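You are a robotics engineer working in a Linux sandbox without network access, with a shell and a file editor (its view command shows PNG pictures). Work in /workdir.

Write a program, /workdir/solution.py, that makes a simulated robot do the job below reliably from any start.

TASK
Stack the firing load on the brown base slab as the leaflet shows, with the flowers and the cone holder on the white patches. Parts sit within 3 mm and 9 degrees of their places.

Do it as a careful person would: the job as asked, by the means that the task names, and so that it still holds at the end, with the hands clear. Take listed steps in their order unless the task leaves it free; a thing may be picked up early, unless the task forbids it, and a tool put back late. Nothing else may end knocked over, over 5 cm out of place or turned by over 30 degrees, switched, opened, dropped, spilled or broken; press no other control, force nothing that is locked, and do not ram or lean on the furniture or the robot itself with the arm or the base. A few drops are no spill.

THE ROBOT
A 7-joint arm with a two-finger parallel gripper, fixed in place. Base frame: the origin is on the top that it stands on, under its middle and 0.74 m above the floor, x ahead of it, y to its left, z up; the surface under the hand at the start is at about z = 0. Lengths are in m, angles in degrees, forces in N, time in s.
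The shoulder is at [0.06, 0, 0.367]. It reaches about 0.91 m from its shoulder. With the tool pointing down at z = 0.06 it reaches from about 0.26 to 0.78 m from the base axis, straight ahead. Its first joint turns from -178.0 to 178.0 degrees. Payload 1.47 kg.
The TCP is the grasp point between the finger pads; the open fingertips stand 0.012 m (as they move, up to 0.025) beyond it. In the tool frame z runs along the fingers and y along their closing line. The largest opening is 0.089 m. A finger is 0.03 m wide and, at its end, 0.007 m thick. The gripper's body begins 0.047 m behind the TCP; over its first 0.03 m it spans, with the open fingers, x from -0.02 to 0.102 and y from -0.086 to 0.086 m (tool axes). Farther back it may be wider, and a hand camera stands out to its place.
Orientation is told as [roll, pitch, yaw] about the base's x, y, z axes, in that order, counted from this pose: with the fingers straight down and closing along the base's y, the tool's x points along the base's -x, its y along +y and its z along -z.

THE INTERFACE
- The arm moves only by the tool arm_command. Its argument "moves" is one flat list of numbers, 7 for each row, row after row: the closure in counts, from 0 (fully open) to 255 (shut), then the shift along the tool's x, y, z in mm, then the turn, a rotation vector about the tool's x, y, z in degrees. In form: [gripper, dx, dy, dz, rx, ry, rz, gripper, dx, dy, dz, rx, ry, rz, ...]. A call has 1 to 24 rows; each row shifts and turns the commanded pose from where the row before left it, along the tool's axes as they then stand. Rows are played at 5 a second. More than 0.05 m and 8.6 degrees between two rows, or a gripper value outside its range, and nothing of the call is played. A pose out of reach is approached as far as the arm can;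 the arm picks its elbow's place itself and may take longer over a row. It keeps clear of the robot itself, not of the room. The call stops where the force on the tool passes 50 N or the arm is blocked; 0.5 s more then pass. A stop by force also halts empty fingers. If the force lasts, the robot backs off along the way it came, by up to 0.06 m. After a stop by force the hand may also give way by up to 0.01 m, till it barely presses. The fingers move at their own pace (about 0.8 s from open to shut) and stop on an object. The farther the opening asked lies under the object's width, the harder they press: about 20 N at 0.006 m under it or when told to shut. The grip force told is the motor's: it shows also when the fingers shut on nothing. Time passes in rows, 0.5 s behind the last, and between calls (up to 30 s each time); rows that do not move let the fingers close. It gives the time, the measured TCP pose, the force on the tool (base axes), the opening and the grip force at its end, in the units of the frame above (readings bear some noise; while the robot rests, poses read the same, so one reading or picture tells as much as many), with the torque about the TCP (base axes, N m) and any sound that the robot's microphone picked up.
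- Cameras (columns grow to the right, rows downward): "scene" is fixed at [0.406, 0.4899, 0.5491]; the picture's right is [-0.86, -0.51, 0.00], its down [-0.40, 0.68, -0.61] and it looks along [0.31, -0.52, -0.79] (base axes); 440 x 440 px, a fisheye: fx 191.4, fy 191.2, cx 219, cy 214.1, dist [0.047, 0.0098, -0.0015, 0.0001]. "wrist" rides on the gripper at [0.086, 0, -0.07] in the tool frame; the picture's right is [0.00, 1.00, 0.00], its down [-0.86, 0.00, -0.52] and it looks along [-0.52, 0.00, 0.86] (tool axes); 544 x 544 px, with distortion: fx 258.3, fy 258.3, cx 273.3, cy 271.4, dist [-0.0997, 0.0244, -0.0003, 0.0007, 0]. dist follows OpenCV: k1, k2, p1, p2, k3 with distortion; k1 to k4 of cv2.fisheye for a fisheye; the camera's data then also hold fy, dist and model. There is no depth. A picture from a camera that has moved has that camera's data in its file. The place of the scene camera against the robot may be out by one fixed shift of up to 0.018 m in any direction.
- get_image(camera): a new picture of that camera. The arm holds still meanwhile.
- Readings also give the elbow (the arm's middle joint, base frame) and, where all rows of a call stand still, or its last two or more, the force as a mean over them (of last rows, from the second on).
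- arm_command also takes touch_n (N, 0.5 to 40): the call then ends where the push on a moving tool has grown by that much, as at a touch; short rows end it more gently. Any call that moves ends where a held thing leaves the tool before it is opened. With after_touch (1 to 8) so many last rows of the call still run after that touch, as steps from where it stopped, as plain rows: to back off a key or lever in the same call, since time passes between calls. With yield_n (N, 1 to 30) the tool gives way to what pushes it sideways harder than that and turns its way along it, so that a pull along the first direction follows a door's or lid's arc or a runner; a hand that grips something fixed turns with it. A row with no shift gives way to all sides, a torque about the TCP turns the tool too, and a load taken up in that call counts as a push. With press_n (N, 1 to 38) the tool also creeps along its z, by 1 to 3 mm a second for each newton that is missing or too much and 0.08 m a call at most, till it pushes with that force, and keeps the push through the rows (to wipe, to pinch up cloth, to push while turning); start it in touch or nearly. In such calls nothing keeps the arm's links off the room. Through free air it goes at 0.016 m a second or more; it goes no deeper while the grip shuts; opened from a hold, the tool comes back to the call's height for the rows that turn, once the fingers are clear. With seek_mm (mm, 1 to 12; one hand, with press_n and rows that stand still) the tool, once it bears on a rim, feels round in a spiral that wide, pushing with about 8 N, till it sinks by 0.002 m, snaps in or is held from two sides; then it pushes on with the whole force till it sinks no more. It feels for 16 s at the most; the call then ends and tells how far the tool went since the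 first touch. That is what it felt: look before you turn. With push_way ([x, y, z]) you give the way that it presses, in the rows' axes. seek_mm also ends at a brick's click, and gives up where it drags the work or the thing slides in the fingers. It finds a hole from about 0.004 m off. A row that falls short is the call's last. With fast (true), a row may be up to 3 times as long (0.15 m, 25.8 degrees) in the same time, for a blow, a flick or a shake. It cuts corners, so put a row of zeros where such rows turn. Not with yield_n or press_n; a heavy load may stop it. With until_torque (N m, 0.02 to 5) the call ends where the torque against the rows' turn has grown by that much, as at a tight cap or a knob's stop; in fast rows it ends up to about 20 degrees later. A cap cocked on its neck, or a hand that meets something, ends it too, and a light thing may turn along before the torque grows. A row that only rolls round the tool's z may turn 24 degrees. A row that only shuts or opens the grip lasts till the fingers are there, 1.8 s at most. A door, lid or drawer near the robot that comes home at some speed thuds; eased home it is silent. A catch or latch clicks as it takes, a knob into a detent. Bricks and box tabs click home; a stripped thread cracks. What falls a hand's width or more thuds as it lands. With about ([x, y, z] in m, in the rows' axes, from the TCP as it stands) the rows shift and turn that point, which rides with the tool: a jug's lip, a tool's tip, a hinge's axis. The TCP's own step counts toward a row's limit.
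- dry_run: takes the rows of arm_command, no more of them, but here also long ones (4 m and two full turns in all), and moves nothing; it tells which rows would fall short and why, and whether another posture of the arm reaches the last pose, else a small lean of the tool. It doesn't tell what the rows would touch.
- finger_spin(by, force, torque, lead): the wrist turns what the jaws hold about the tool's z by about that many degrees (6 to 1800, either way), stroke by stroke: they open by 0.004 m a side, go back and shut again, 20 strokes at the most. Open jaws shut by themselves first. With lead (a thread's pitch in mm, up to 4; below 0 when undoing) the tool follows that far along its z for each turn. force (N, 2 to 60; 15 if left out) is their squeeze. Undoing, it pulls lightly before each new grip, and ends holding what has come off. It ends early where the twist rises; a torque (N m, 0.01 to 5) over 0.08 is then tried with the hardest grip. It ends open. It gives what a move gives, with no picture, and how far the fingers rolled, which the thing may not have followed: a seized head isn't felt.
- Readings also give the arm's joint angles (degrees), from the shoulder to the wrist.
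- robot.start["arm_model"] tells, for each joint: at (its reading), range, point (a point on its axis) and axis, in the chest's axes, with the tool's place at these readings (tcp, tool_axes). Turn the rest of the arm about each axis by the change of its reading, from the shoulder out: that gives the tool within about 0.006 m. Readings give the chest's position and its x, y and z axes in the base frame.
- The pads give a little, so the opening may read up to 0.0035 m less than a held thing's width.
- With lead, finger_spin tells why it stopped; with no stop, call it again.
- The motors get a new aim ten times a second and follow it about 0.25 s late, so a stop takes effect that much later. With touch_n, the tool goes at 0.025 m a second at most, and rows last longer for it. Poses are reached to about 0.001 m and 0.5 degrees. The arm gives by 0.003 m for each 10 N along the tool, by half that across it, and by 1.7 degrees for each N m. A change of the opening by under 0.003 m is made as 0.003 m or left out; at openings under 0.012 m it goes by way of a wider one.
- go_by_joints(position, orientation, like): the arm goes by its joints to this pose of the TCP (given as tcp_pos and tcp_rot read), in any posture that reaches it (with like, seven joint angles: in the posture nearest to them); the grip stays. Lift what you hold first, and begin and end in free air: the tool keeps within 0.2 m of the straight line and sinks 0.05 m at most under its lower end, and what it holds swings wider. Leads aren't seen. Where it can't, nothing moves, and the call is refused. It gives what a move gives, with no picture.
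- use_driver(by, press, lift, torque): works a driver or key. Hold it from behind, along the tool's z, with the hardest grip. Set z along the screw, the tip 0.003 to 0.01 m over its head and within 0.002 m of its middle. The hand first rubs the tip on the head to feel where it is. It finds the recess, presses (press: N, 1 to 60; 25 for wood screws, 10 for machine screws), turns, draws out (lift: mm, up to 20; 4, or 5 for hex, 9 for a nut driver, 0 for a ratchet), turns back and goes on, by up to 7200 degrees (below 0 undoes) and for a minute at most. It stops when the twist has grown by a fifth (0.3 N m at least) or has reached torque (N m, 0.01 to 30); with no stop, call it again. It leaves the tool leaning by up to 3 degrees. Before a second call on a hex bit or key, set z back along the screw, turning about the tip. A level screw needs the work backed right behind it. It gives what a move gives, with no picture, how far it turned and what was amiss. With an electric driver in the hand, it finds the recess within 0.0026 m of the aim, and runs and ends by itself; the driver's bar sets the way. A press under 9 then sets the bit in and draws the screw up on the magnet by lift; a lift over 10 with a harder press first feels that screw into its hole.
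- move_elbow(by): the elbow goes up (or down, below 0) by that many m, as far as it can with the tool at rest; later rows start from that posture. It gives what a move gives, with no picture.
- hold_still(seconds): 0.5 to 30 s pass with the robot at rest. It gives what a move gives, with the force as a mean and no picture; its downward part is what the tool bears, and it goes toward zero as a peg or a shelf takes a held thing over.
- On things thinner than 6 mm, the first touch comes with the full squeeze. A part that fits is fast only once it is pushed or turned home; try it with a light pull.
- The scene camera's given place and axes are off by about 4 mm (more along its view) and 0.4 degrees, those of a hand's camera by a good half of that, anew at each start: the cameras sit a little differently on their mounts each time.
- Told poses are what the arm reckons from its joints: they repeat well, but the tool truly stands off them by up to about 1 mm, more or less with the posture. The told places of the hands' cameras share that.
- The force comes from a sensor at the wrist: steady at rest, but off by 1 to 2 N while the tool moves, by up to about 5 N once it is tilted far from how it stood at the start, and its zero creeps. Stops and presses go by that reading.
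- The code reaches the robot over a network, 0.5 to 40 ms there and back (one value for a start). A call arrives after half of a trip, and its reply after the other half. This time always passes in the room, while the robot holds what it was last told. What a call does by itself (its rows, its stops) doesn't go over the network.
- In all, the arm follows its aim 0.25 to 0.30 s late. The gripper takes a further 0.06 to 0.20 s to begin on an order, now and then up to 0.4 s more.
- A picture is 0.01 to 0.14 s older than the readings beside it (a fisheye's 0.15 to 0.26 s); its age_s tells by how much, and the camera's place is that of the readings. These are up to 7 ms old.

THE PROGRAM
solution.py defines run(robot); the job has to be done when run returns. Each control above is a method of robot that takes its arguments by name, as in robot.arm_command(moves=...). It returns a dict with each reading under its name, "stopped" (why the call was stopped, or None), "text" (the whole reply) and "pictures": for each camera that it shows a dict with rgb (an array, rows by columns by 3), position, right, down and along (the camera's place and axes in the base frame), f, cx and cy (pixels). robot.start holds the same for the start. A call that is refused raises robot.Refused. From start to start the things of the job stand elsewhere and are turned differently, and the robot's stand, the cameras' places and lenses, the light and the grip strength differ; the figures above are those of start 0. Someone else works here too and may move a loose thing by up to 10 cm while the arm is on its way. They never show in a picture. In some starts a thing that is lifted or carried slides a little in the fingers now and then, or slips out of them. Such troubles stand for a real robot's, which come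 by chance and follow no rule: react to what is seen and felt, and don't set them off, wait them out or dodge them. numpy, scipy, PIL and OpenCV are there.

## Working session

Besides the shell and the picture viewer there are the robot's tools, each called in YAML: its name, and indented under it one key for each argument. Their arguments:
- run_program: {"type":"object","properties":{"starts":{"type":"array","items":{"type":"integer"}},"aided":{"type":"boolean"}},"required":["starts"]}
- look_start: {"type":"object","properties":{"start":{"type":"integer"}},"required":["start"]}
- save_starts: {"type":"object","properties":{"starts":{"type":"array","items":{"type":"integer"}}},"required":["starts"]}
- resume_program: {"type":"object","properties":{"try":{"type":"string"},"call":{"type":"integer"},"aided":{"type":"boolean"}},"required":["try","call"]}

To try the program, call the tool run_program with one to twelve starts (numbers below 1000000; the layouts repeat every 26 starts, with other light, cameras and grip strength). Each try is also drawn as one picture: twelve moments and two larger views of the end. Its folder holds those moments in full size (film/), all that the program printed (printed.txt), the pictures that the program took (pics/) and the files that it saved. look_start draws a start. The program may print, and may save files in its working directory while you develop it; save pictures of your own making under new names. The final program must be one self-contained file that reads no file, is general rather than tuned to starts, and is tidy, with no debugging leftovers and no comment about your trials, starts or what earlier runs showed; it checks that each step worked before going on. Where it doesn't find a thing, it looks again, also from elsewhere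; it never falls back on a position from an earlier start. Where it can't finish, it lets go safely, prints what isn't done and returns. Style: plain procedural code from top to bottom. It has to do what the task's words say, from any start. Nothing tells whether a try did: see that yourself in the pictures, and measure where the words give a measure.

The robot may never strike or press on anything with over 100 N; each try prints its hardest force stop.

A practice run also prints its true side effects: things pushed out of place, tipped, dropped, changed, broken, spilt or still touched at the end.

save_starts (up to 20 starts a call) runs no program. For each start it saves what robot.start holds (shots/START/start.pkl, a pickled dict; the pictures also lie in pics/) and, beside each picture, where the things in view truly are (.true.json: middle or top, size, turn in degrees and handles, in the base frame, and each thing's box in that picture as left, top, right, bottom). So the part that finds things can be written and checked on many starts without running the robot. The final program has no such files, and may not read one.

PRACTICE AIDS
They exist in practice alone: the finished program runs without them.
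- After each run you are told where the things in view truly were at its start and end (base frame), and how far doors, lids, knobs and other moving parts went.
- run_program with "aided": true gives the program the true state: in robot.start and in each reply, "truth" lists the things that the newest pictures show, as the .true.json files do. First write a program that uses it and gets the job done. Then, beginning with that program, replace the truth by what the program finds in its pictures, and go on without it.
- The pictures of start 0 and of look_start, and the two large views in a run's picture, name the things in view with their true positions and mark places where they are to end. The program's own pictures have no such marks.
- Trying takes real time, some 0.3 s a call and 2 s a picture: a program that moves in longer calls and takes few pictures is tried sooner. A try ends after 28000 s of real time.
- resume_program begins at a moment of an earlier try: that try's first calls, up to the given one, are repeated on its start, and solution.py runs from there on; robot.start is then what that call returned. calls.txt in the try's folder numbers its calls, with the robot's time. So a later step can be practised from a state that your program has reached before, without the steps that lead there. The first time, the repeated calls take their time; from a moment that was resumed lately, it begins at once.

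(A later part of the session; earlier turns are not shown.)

View /tmp/m1.png

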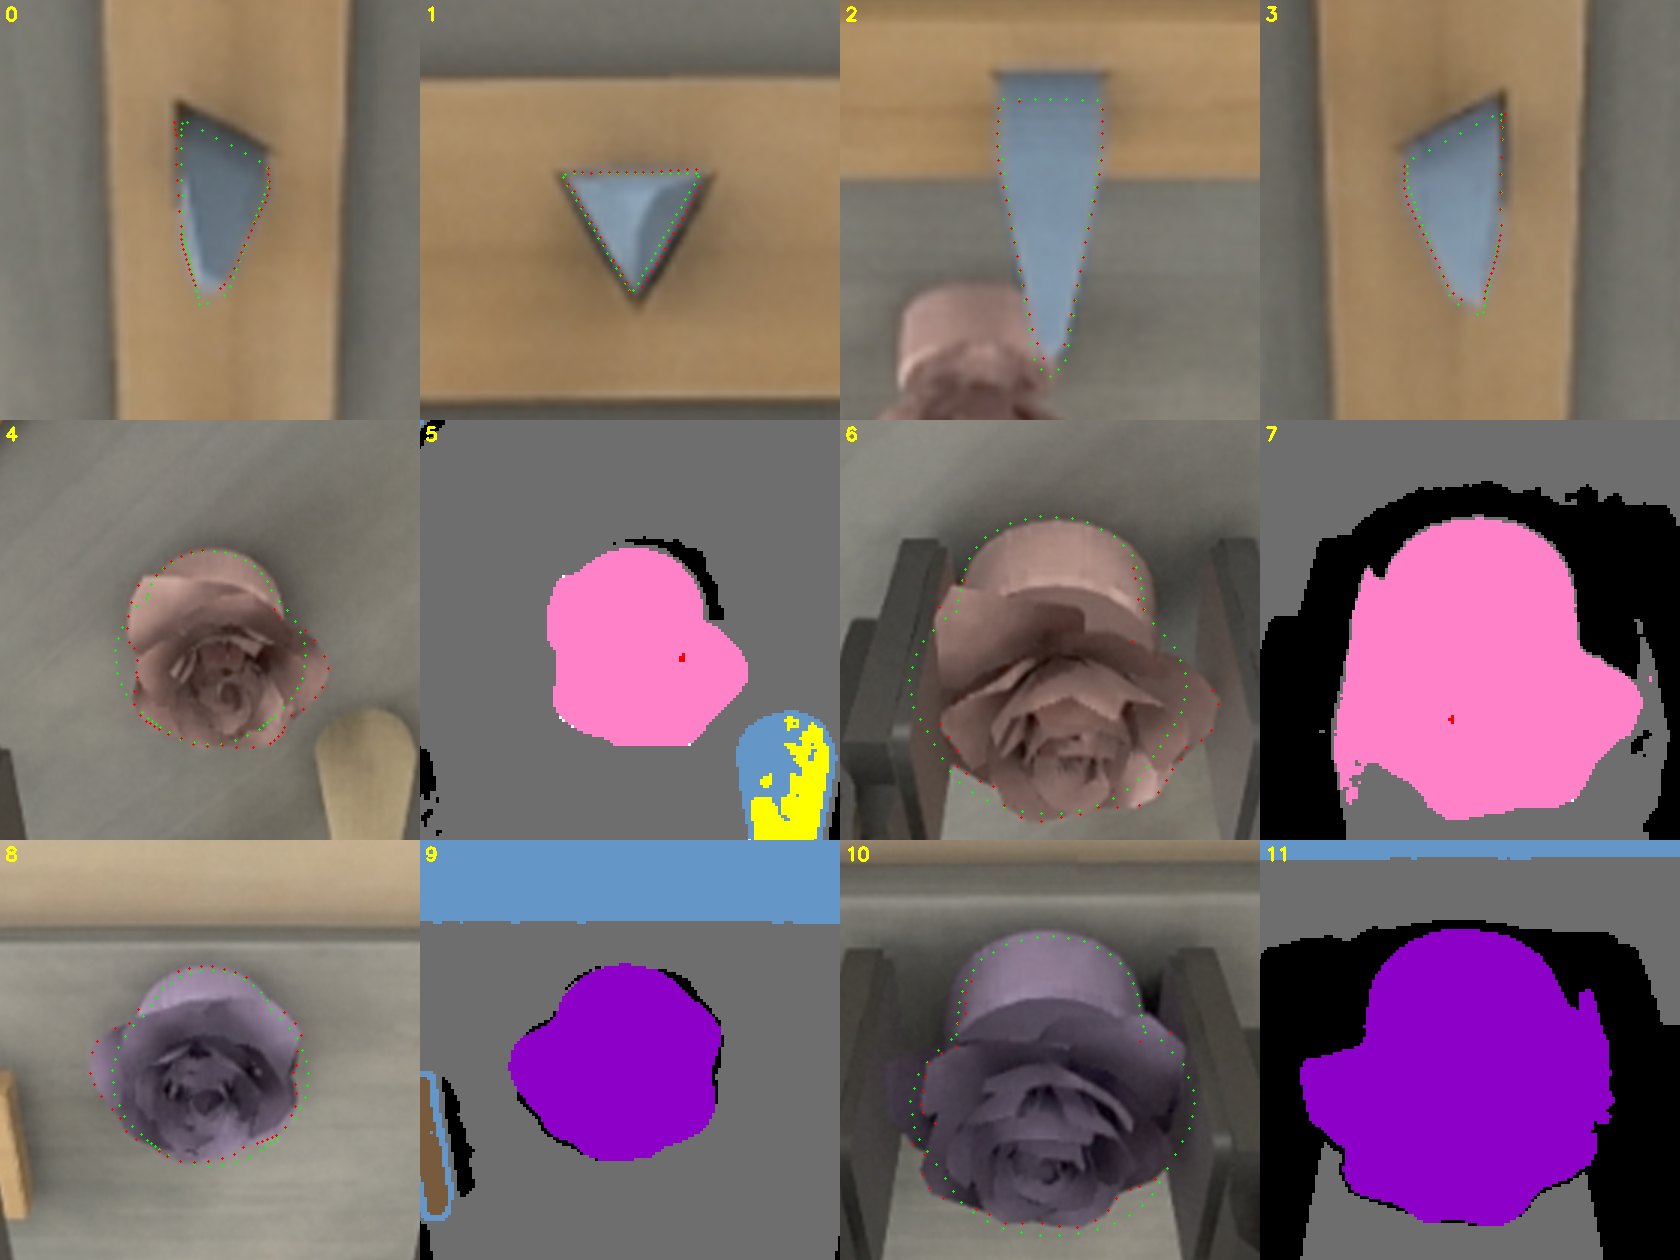

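```bash
cd /workdir; ls; ls dev; wc -l dev/*.py; cat dev/build.sh; cat dev/p1_geometry.py
```

```text
dev
pics
runs
shots
solution.py
start0
__pycache__
build.sh
cal.pkl
data.py
kin.py
lib.py
main.py
mont.py
p1_geometry.py
p2_vision.py
short.sh
vis.py
   48 dev/data.py
   43 dev/kin.py
   60 dev/lib.py
  505 dev/main.py
   15 dev/mont.py
  177 dev/p1_geometry.py
  328 dev/p2_vision.py
   60 dev/vis.py
 1236 total
cd /workdir/dev; cat p[0-9]_*.py > main.py
"""Stack the kiln firing load on the base slab, as the leaflet shows.

Lengths are in mm and angles in degrees; poses are 4 x 4 matrices in the base frame.
Every thing is modelled as a few convex pieces, which serve to find it in the wrist
camera's pictures and to keep the hand clear of it.
"""
import cv2
import numpy as np
from scipy.ndimage import gaussian_filter1d
from scipy.spatial import ConvexHull
from scipy.spatial.transform import Rotation


# ------------------------------------------------------------------ poses

def turn(axis, degrees):
    """Rotation matrices about the x, y or z axis."""
    angles = np.radians(np.asarray(degrees, float))
    vectors = angles.reshape(-1, 1) * np.eye(3)['xyz'.index(axis)]
    return Rotation.from_rotvec(vectors).as_matrix().reshape(angles.shape + (3, 3))


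def frame(place=(0, 0, 0), rotation=np.eye(3)):
    pose = np.zeros(np.broadcast_shapes(np.shape(place)[:-1], rotation.shape[:-2]) + (4, 4))
    pose[..., :3, :3], pose[..., :3, 3], pose[..., 3, 3] = rotation, place, 1
    return pose


def nudge(change):
    """The pose made of a shift and a rotation vector."""
    return frame(change[:3], Rotation.from_rotvec(np.radians(change[3:6])).as_matrix())


def raised(pose, height):
    return frame((0, 0, height)) @ pose


def carry(pose, points):
    return np.asarray(points) @ pose[..., :3, :3].swapaxes(-1, -2) + pose[..., None, :3, 3]


def heading(pose):
    return np.degrees(np.arctan2(-pose[..., 0, 1], pose[..., 1, 1]))


def tilt(pose):
    return np.degrees(np.arccos(np.clip(pose[..., 2, 2], -1, 1)))


def wrapped(degrees):
    return (degrees + 180) % 360 - 180


def grid(*axes):
    return np.stack(np.meshgrid(*axes, indexing='ij'), -1).reshape(-1, len(axes)).astype(float)


# ------------------------------------------------------------------ the things

def ring(radius, z, x=0, y=0, corners=20):
    angles = np.radians(90 + np.arange(corners) * 360 / corners)
    return np.c_[x + radius * np.cos(angles), y + radius * np.sin(angles), np.full(corners, z)]


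def rod(radius, low, high, x=0, y=0):
    return np.r_[ring(radius, low, x, y), ring(radius, high, x, y)]


def block(length, width, low, high, x=0, y=0):
    return grid([x - length / 2, x + length / 2], [y - width / 2, y + width / 2], [low, high])


def piece(colour, corners, slack=0):
    """A convex piece; slack is how far its true outline may stray from these corners."""
    flat = np.ptp(corners[:, 2]) == 0
    return dict(colour=colour, corners=corners, slack=slack, flat=flat,
                faces=None if flat else ConvexHull(corners).equations)


def prop_shape(height):
    return [piece('clay', rod(12.5, 0, height)), piece('clay', rod(5.2, height - 1, height + 18))]


def flower_shape(colour, radius, height):
    head = np.r_[ring(8, 15), ring(radius, 23), ring(0.7 * radius, height - 3), ring(5, height)]
    return [piece(colour, rod(15, 0, 14)), piece(colour, head, slack=3)]


def cone_shape(colour):
    levels = [ring(radius, z, corners=3) for radius, z in ((9.2, 0), (9.2, 20), (2.5, 58))]
    return [piece(colour, np.vstack(levels))]


def bulk(*solids):
    """Pieces that the hand must keep clear of, but that are not looked for in pictures."""
    return [piece(None, corners) for corners in solids]


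PINS = [(0, 50), (-72, -48), (72, -48)]
SOCKETS = [(-29, -2.2), (0, -2.2), (29, -2.2)]
LEAFLET_LEAN = turn('x', -27)
SHAPES = {
    'robot': bulk(block(276, 350, 0, 100, y=41), rod(65, 0, 420, x=60)),
    'mat': [piece('grey', block(840, 330, 0, 12))] + bulk(
        block(182, 40, 0, 24, 250, -113),
        *[block(12, 112, 0, 24, x, y) for x in (-294, -206) for y in (-83, 83)],
        *[rod(6, 0, 22, x, y) for x in (180, 265, 350) for y in (49, 123)]),
    'leaflet': [piece('white', block(420, 2, 0, 297) @ LEAFLET_LEAN.T)] + bulk(
        *[block(426, 195 - y, 0, 2 * y + 15, y=(195 + y) / 2 - 2) for y in range(0, 130, 5)]),
    'slab': [piece('brown', block(190, 140, 0, 18)),
             piece('white', block(93.3, 33.3, 18, 18, y=-42.5)), piece('white', ring(20.6, 18, 55, 28))]
            + bulk(*[rod(5.5, 18, 27, *pin) for pin in PINS]),
    'board': [piece('clay', np.r_[block(180, 118, 0, 9), block(164, 134, 0, 9)]),
              piece('white', ring(20.6, 9, -54.3, 18.4)), piece('white', ring(20.6, 9, 54.3, 18.4))],
    'holder': [piece('red', block(86, 26, 0, 15))] + [piece('red', ring(10.1, 15, *at, 3)) for at in SOCKETS],
    'tall prop': prop_shape(70),
    'short prop': prop_shape(52),
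    'rose': flower_shape('pink', 20, 36),
    'dahlia': flower_shape('olive', 22, 31),
    'peony': flower_shape('purple', 20.5, 36),
    'green cone': cone_shape('green'),
    'white cone': cone_shape('white'),
    'blue cone': cone_shape('blue'),
}
FLOWERS = ('rose', 'dahlia', 'peony')
FLAT = ('mat', 'slab', 'board')
RAIL = 12


def family(kind):
    return 'flower' if kind in FLOWERS else kind.split()[-1]


def corners_of(kind):
    return np.vstack([part['corners'] for part in SHAPES[kind]])


def middle(thing):
    return carry(thing['pose'], [[0, 0, corners_of(thing['kind'])[:, 2].max() / 2]])[0]


# ------------------------------------------------------------------ the map of heights

CELL, MAP_CORNER, MAP_SIZE = 2, np.array([-300, -1000]), (1000, 700)


def paint(image, cells, value):
    cv2.fillConvexPoly(image, cv2.convexHull(np.round(16 * cells).astype(np.int32)), value, shift=4)


def lookup(image, pixels):
    columns = np.clip(pixels[..., 0] + 0.5, 0, image.shape[1] - 1).astype(int)
    rows = np.clip(pixels[..., 1] + 0.5, 0, image.shape[0] - 1).astype(int)
    return image[rows, columns]


def painted_heights(solids):
    heights = np.zeros(MAP_SIZE, np.int16)
    for corners in sorted(solids, key=lambda corners: corners[:, 2].max()):
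        paint(heights, (corners[:, :2] - MAP_CORNER) / CELL, round(corners[:, 2].max()))
    return heights


def height_map(things):
    """How high these things reach; the leaning leaflet counts by the steps behind its face."""
    return painted_heights([carry(thing['pose'], part['corners']) for thing in things
                            for part in SHAPES[thing['kind']][thing['kind'] == 'leaflet':]])


def ground_map(things):
    """The heights of the tops that something can stand on."""
    return painted_heights([carry(thing['pose'], SHAPES[thing['kind']][0]['corners'])
                            for thing in things if thing['kind'] in FLAT])


def height_at(heights, points):
    return lookup(heights, (points[..., :2] - MAP_CORNER) / CELL)
```

```bash
cd /workdir; cat dev/p2_vision.py
```

```text
# ------------------------------------------------------------------ pictures

# Each colour runs from its shaded to its lit tone, on a scale where the mat is (100, 100, 100).
PALETTE = {
    'unseen': ((12, 12, 12), (44, 43, 43)),
    'grey': ((68, 65, 62), (122, 122, 122)),
    'white': ((142, 135, 128), (255, 258, 260)),
    'clay': ((76, 63, 43), (220, 200, 163)),
    'table': ((92, 74, 55), (190, 169, 146)),
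    'wood': ((75, 55, 35), (160, 125, 92)),
    'brown': ((85, 57, 38), (160, 117, 85)),
    'red': ((55, 24, 17), (160, 90, 71)),
    'pink': ((30, 17, 16), (150, 117, 118)),
    'olive': ((40, 32, 12), (165, 145, 90)),
    'purple': ((14, 10, 18), (120, 105, 146)),
    'green': ((47, 57, 39), (161, 211, 178)),
    'blue': ((46, 52, 60), (151, 189, 243)),
}
LABEL = {name: index for index, name in enumerate(PALETTE)}
HAND_ROW = 450


def tones(rgb):
    """Two hues and the lightness, each scaled by its usual scatter."""
    mix = np.array([[50, 0, 2], [-50, 40, 2], [0, -40, 2]], np.float32)
    return np.log(np.asarray(rgb, np.float32) + 6) @ mix


def label_colours(rgb):
    seen = tones(cv2.GaussianBlur(rgb, (0, 0), 0.8))
    distances = []
    for shaded, lit in tones(list(PALETTE.values())):
        span, offset = lit - shaded, seen - shaded
        offset -= np.clip(offset @ (span / (span @ span)), 0, 1)[..., None] * span
        distances.append(np.einsum('ijk,ijk->ij', offset, offset))
    labels = np.argmin(distances, 0).astype(np.uint8)
    labels[HAND_ROW:] = labels[[0, -1]] = labels[:, [0, -1]] = LABEL['unseen']
    return labels


def project(view, points):
    local = (points - view['pose'][:3, 3]) @ view['pose'][:3, :3]
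    depth = np.maximum(local[..., 2], 1)
    x, y = local[..., 0] / depth, local[..., 1] / depth
    k1, k2, p1, p2, k3 = view['dist']
    r2 = np.minimum(x * x + y * y, 4)
    radial = 1 + r2 * (k1 + r2 * (k2 + r2 * k3))
    return np.stack([x * radial + 2 * p1 * x * y + p2 * (r2 + 2 * x * x),
                     y * radial + 2 * p2 * x * y + p1 * (r2 + 2 * y * y)], -1) * view['focal'] + view['centre']


def corrected(view, mount):
    """The view with the camera's measured mounting error taken out."""
    return dict(view, pose=view['told'] @ nudge(mount))


def make_view(picture, mount):
    axes = np.array([picture['right'], picture['down'], picture['along']], float).T
    told = frame(1000 * np.array(picture['position']), Rotation.from_matrix(axes).as_matrix())
    view = dict(rgb=np.asarray(picture['rgb'], np.float32), told=told, dist=picture['dist'],
                focal=np.array([picture['f'], picture['fy']]), centre=np.array([picture['cx'], picture['cy']]))
    return corrected(view, mount)


def mat_colours(view, mat):
    """The colours in which a view shows spots all over the mat, above the fingers."""
    pixels = project(view, carry(mat, grid(np.arange(-410, 411, 10), np.arange(-155, 156, 10), [12])))
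    return lookup(view['rgb'], pixels[((pixels > 0) & (pixels < (540, 310))).all(1)])


def develop(view, mat, grey):
    """Balance a view's colours on the mat's grey and label its pixels."""
    spots = mat_colours(view, mat) / grey
    spots = spots[np.ptp(np.log(spots + 0.05), axis=1) < 0.08]
    exposure = np.clip(np.median(spots), 0.75, 1.3) if len(spots) > 40 else 1
    balanced = (view['rgb'] * (100 / exposure / grey)).astype(np.float32)
    view['labels'] = label_colours(balanced)
    view['contrast'] = balanced @ np.array([[2, 0, 0.33], [-2, 2, 0.33], [0, -2, 0.33]], np.float32)
    return view


def votes(views, points, label):
    """The share of the views that show these points in a colour."""
    labels = np.array([lookup(view['labels'], project(view, points)) for view in views])
    return (labels == label).sum(0) / np.maximum((labels != LABEL['unseen']).sum(0), min(2, len(views)))


# ------------------------------------------------------------------ fitting outlines

def pierces(faces, eye, points):
    """Whether the lines of sight through these points meet a convex piece."""
    slope = (points - eye) @ faces[:, :3].T + 1e-9
    reach = -(faces[:, :3] @ eye + faces[:, 3]) / slope
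    return np.where(slope < 0, reach, 0).max(1) < np.where(slope > 0, reach, np.inf).min(1)


def outline(kind, pose, view):
    """Points on a thing's outline in a view, each with its direction, colour label, slack and flatness."""
    camera = np.linalg.inv(pose) @ view['pose']
    found = [np.zeros((0, 9))]
    for part in SHAPES[kind]:
        local = (part['corners'] - camera[:3, 3]) @ camera[:3, :3]
        sight = local.mean(0) / np.linalg.norm(local.mean(0))
        if not part['colour'] or sight[2] < 0.2 or (local @ sight).min() < 5:
            continue
        local = local @ Rotation.align_vectors([[0, 0, 1]], [sight])[0].as_matrix().T
        order = cv2.convexHull((1000 * local[:, :2] / local[:, 2:]).astype(np.float32), returnPoints=False)[:, 0]
        starts = part['corners'][order]
        sides = np.roll(starts, -1, 0) - starts
        lengths = np.linalg.norm(sides, axis=1)
        ends = np.cumsum(lengths)
        along = (np.arange(48) + 0.5) * ends[-1] / 48
        side = np.searchsorted(ends, along)
        ways = sides[side] / lengths[side, None]
        points = starts[side] + ways * (along - ends[side] + lengths[side])[:, None]
        clear = np.ones(len(points), bool)
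        for other in SHAPES[kind]:
            if other is not part and other['colour'] == part['colour'] and not (part['flat'] or other['flat']):
                clear &= ~pierces(other['faces'], camera[:3, 3], points)
        traits = [LABEL[part['colour']], part['slack'], part['flat']]
        found.append(np.c_[points, ways, np.tile(traits, (48, 1))][clear])
    return np.vstack(found)


def match_outline(kind, pose, view, reach):
    """Seek the picture's edges within reach (mm) of the outline; also count the points in sight."""
    samples = outline(kind, pose, view)
    points = carry(pose, samples[:, :3])
    pixels = project(view, points)
    in_sight = lookup(view['labels'], pixels) != LABEL['unseen']
    if not in_sight.any():
        return None
    samples, points, pixels = samples[in_sight], points[in_sight], pixels[in_sight]
    ways = project(view, points + 0.1 * samples[:, 3:6] @ pose[:3, :3].T) - pixels
    ways /= np.linalg.norm(ways, axis=1, keepdims=True) + 1e-9
    outward = ways[:, ::-1] * (1, -1)
    scale = view['focal'][0] / np.linalg.norm(points - view['pose'][:3, 3], axis=1)
    window = np.clip((reach + 2 * samples[:, 7]) * scale, 1.5, 25)
    steps = np.arange(-np.ceil(window.max()) - 3, np.ceil(window.max()) + 3.1, 0.5)
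    lines = pixels[:, None] + steps[:, None] * outward[:, None]
    profile = sum(cv2.remap(view['contrast'], (lines + shift * ways[:, None]).astype(np.float32), None,
                            cv2.INTER_LINEAR, borderMode=cv2.BORDER_REPLICATE) for shift in (-1, 0, 1)) / 3
    slope = np.linalg.norm(gaussian_filter1d(profile, 1.6, axis=1, order=1), axis=2)
    labels = lookup(view['labels'], lines)
    own = labels == samples[:, 6:7]
    inner, outer = own[:, :-12] | own[:, 2:-10], own[:, 12:]
    before, peak, after = slope[:, 5:-7], slope[:, 6:-6], slope[:, 7:-5]
    steps = steps[6:-6]
    merit = (peak * (peak >= before) * (peak > after) * inner * np.where(outer, 0.3, 1)
             * (labels[:, 12:] != LABEL['unseen']) * np.maximum(1 - (steps / window[:, None]) ** 4, 0))
    best = (np.arange(len(samples)), merit.argmax(1))
    offset = steps[best[1]] + 0.25 * (before - after)[best] / np.minimum((before - 2 * peak + after)[best], -1e-6)
    hit = merit[best] > 0.8
    firm = samples[:, 7] == 0
    worth = firm * np.where(outer[best] & (samples[:, 8] == 0), 0.25, 1)
    return dict(points=samples[hit, :3], edges=(pixels + offset[:, None] * outward)[hit], outward=outward[hit],
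                spread=(0.35 + (reach / 6 + samples[:, 7]) * scale)[hit], worth=worth[hit], in_sight=firm.sum())


def misses(match, pose, view):
    offsets = project(view, carry(pose, match['points'])) - match['edges']
    return (offsets * match['outward']).sum(1) / match['spread']


def solve(errors, values, play):
    """Robust Gauss-Newton steps; play is how far each value is expected to lie from zero."""
    free = np.flatnonzero(play)
    for _ in range(3):
        now = errors(values)
        slopes = np.array([errors(values + 0.01 * np.eye(len(values))[i]) - now for i in free]).T / 0.01
        weighted = slopes.T / (1 + now ** 2)
        values[free] -= np.linalg.solve(weighted @ slopes + np.diag(play[free] ** -2.0),
                                        weighted @ now + values[free] / play[free] ** 2)
    return values


def fit(kind, pose, views, play=(20, 20, 0, 0, 0, 20), pivot=None, reaches=(8, 4, 1.5, 1)):
    """Move a thing onto its outline in the views, within play about a pivot.

    Gives the pose and the share of the outline that the pictures bear out.
    """
    pivot = frame(pose[:3, 3]) if pivot is None else pivot
    held = np.linalg.inv(pivot) @ pose
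    change = np.zeros(6)
    for reach in reaches:
        pairs = [(match_outline(kind, pivot @ nudge(change) @ held, view, reach), view) for view in views]
        pairs = [(match, view) for match, view in pairs if match]
        if not pairs:
            return pose, 0

        def errors(values):
            moved = pivot @ nudge(values) @ held
            return np.concatenate([misses(match, moved, view) for match, view in pairs])
        change = solve(errors, change, np.array(play, float))
    borne_out = (abs(errors(change)) < 1.5) * np.concatenate([match['worth'] for match, _ in pairs])
    return pivot @ nudge(change) @ held, borne_out.sum() / max(sum(match['in_sight'] for match, _ in pairs), 12)


def calibrate(things, views):
    """The camera's mounting error that makes all views agree on these flat things."""
    values = np.zeros(6 + 6 * len(things))
    play = np.r_[4, 4, 4, 0.5, 0.5, 0.5, np.tile([20, 20, 0.5, 0, 0, 10], len(things))]

    def arranged(values):
        moved = [thing['pose'] @ nudge(change) for thing, change in zip(things, values[6:].reshape(-1, 6))]
        cameras = [corrected(view, values[:6]) for view in views]
        return [(thing['kind'], pose, view) for thing, pose in zip(things, moved) for view in cameras]

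    for reach in (8, 4, 1.5, 1):
        matches = [match_outline(*sighting, reach) for sighting in arranged(values)]
        values = solve(lambda values: np.concatenate([misses(match, pose, view) for match, (_, pose, view)
                                                      in zip(matches, arranged(values)) if match]), values, play)
    return values[:6]


# ------------------------------------------------------------------ finding things

def find_mat(views):
    """The grey mat's pose, or None; which of its long sides faces the leaflet stays open."""
    plane = grid(np.arange(-400, 1200, 10), np.arange(-1100, 1100, 10), [12]).reshape(160, 220, 3)
    casts = np.array([0, 0.07, 0.14, 0.21])
    grey, seen = np.zeros((2, 160, 220, len(casts)), np.float32)
    for view in views:
        pixels = project(view, plane)
        colours = lookup(view['rgb'], pixels) + 6
        lightness = colours.mean(-1, keepdims=True)
        visible = ((pixels > 0) & (pixels < (543, HAND_ROW))).all(-1, keepdims=True) & (lightness > 60)
        grey += visible * (abs(np.log(colours[..., :1] / colours[..., 2:]) - casts) < 0.07) * (lightness < 170)
        seen += visible
    greyness = grey / np.maximum(seen, 1)
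    best, pose = 0.3, None
    for angle in range(0, 180, 2):
        u, v, _ = abs(grid(np.arange(-500, 501, 10), np.arange(-500, 501, 10), [0]) @ turn('z', angle)).T
        inside, rim = (u < 420) & (v < 165), (u < 445) & (v < 190)
        pattern = inside / inside.sum() - (rim & ~inside) / (rim & ~inside).sum()
        score = cv2.filter2D(greyness, -1, pattern.reshape(101, 101), borderType=cv2.BORDER_CONSTANT).max(-1)
        if score.max() > best:
            best, pose = score.max(), frame(plane.reshape(-1, 3)[score.argmax()] * (1, 1, 0), turn('z', angle))
    return pose


def mat_grey(views, mat):
    spots = np.vstack([mat_colours(view, mat) for view in views])
    warmth = (spots[:, 0] + 6) / (spots[:, 2] + 6)
    return np.median(spots[warmth < np.median(warmth)], 0)


def find_leaflet(views, mat):
    """The leaflet's pose behind a long side of the mat, and the mat's pose with its y toward it."""
    inside = grid(np.linspace(-200, 200, 9), [0], np.linspace(10, 287, 5)) @ LEAFLET_LEAN.T
    beside = grid([-220, 220], [0], np.linspace(10, 287, 12)) @ LEAFLET_LEAN.T
    places = grid(np.arange(-200, 201, 5), [180, 190, 200], [0])
    mats = mat @ frame(rotation=turn('z', [0, 180]))
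    poses = mats[:, None] @ frame(places)
    score = (votes(views, carry(poses, inside), LABEL['white']).mean(-1)
             - votes(views, carry(poses, beside), LABEL['white']).mean(-1))
    side, place = np.unravel_index(score.argmax(), score.shape)
    return fit('leaflet', poses[side, place], views, reaches=(15, 8, 4))[0], mats[side], score.max(1)


# Per family: the turns about the upright that look different, the heights at which its
# colour is sought, and its tilt when it lies on its side.
LOOKS = {
    'slab': (range(0, 360, 8), [18], None),
    'board': (range(0, 360, 8), [9], None),
    'holder': (range(0, 360, 10), [12], None),
    'prop': ([0], [10, 28, 46], 90),
    'flower': ([0], [20], 70),
    'cone': (range(0, 120, 20), [15, 28], 90),
}


def footprint_pattern(kind, attitude, cell):
    """A filter that answers to a thing's colour where it covers the ground, and to none around it."""
    reach = int(np.abs(carry(attitude, corners_of(kind))[:, :2]).max() / cell) + 4
    own, covered = np.zeros((2, 2 * reach + 1, 2 * reach + 1), np.uint8)
    for part in SHAPES[kind]:
        if part['colour']:
            cells = carry(attitude, part['corners'] * (0.9, 0.9, 1))[:, :2] / cell + reach
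            paint(own, cells, int(part['colour'] == SHAPES[kind][0]['colour']))
            paint(covered, cells, 1)
    other = cv2.dilate(covered, np.ones((7, 7))) - own
    return own / own.sum() - 0.8 * other / other.sum()


def resting(kind, rotation):
    """The pose with this rotation in which a thing rests on z = 0, its middle over the origin."""
    corners = corners_of(kind)
    shift = -rotation @ (0, 0, corners[:, 2].max() / 2)
    shift[2] = -(corners @ rotation.T)[:, 2].min()
    return frame(shift, rotation)


def sightings(kind, views, mat, known):
    """Every place on or beside the mat where the views may show a thing of this kind."""
    cell = 3
    spots = carry(mat, grid(np.arange(-300, 331, cell), np.arange(-600, 661, cell), [0])[:, [1, 0, 2]])
    spots = spots.reshape(211, 421, 3)
    colour = SHAPES[kind][0]['colour']
    spots[..., 2] = height_at(ground_map(known), spots) + (RAIL if kind == 'board' else 0)
    taken = [thing for thing in known if thing['kind'] not in FLAT
             or any(part['colour'] == colour for part in SHAPES[thing['kind']])]
    vacant = height_at(cv2.dilate(height_map(taken), np.ones((3, 3))), spots) == 0
    if family(kind) in ('flower', 'holder', 'cone') and colour != 'white':
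        vacant = height_at(height_map([thing for thing in known if thing['kind'] in ('robot', 'leaflet')]), spots) == 0
    yaws, levels, lying_tilt = LOOKS[family(kind)]
    ways = [(turn('z', yaws), levels)]
    if lying_tilt:
        ways.append((turn('z', np.arange(0, 360, 20)) @ turn('y', lying_tilt), [min(levels[0], 14)]))
    found = []
    for rotations, levels in ways:
        shares = np.min([votes(views, spots + (0, 0, level), LABEL[colour]) for level in levels], 0) ** 2 * vacant
        attitudes = [resting(kind, rotation) for rotation in rotations]
        scores = np.array([cv2.filter2D(shares, -1, footprint_pattern(kind, attitude, cell)) for attitude in attitudes])
        peaks = scores.max(0)
        for _ in range(8 if family(kind) == 'prop' else 3):
            row, column = np.unravel_index(peaks.argmax(), peaks.shape)
            if peaks[row, column] < 0.12:
                break
            cv2.circle(peaks, (int(column), int(row)), 25 if kind in FLAT else 7, 0, -1)
            for index in np.flatnonzero(scores[:, row, column] >= 0.85 * scores[:, row, column].max()):
                guess = frame(spots[row, column], mat[:3, :3]) @ attitudes[index]
                pose, support = fit(kind, guess, views, play=(10, 10, 6, 0, 0, 20),
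                                    pivot=frame(spots[row, column]), reaches=(10, 5, 2.5))
                found.append(dict(kind=kind, pose=pose, support=support, score=scores[index, row, column]))
    return found
```

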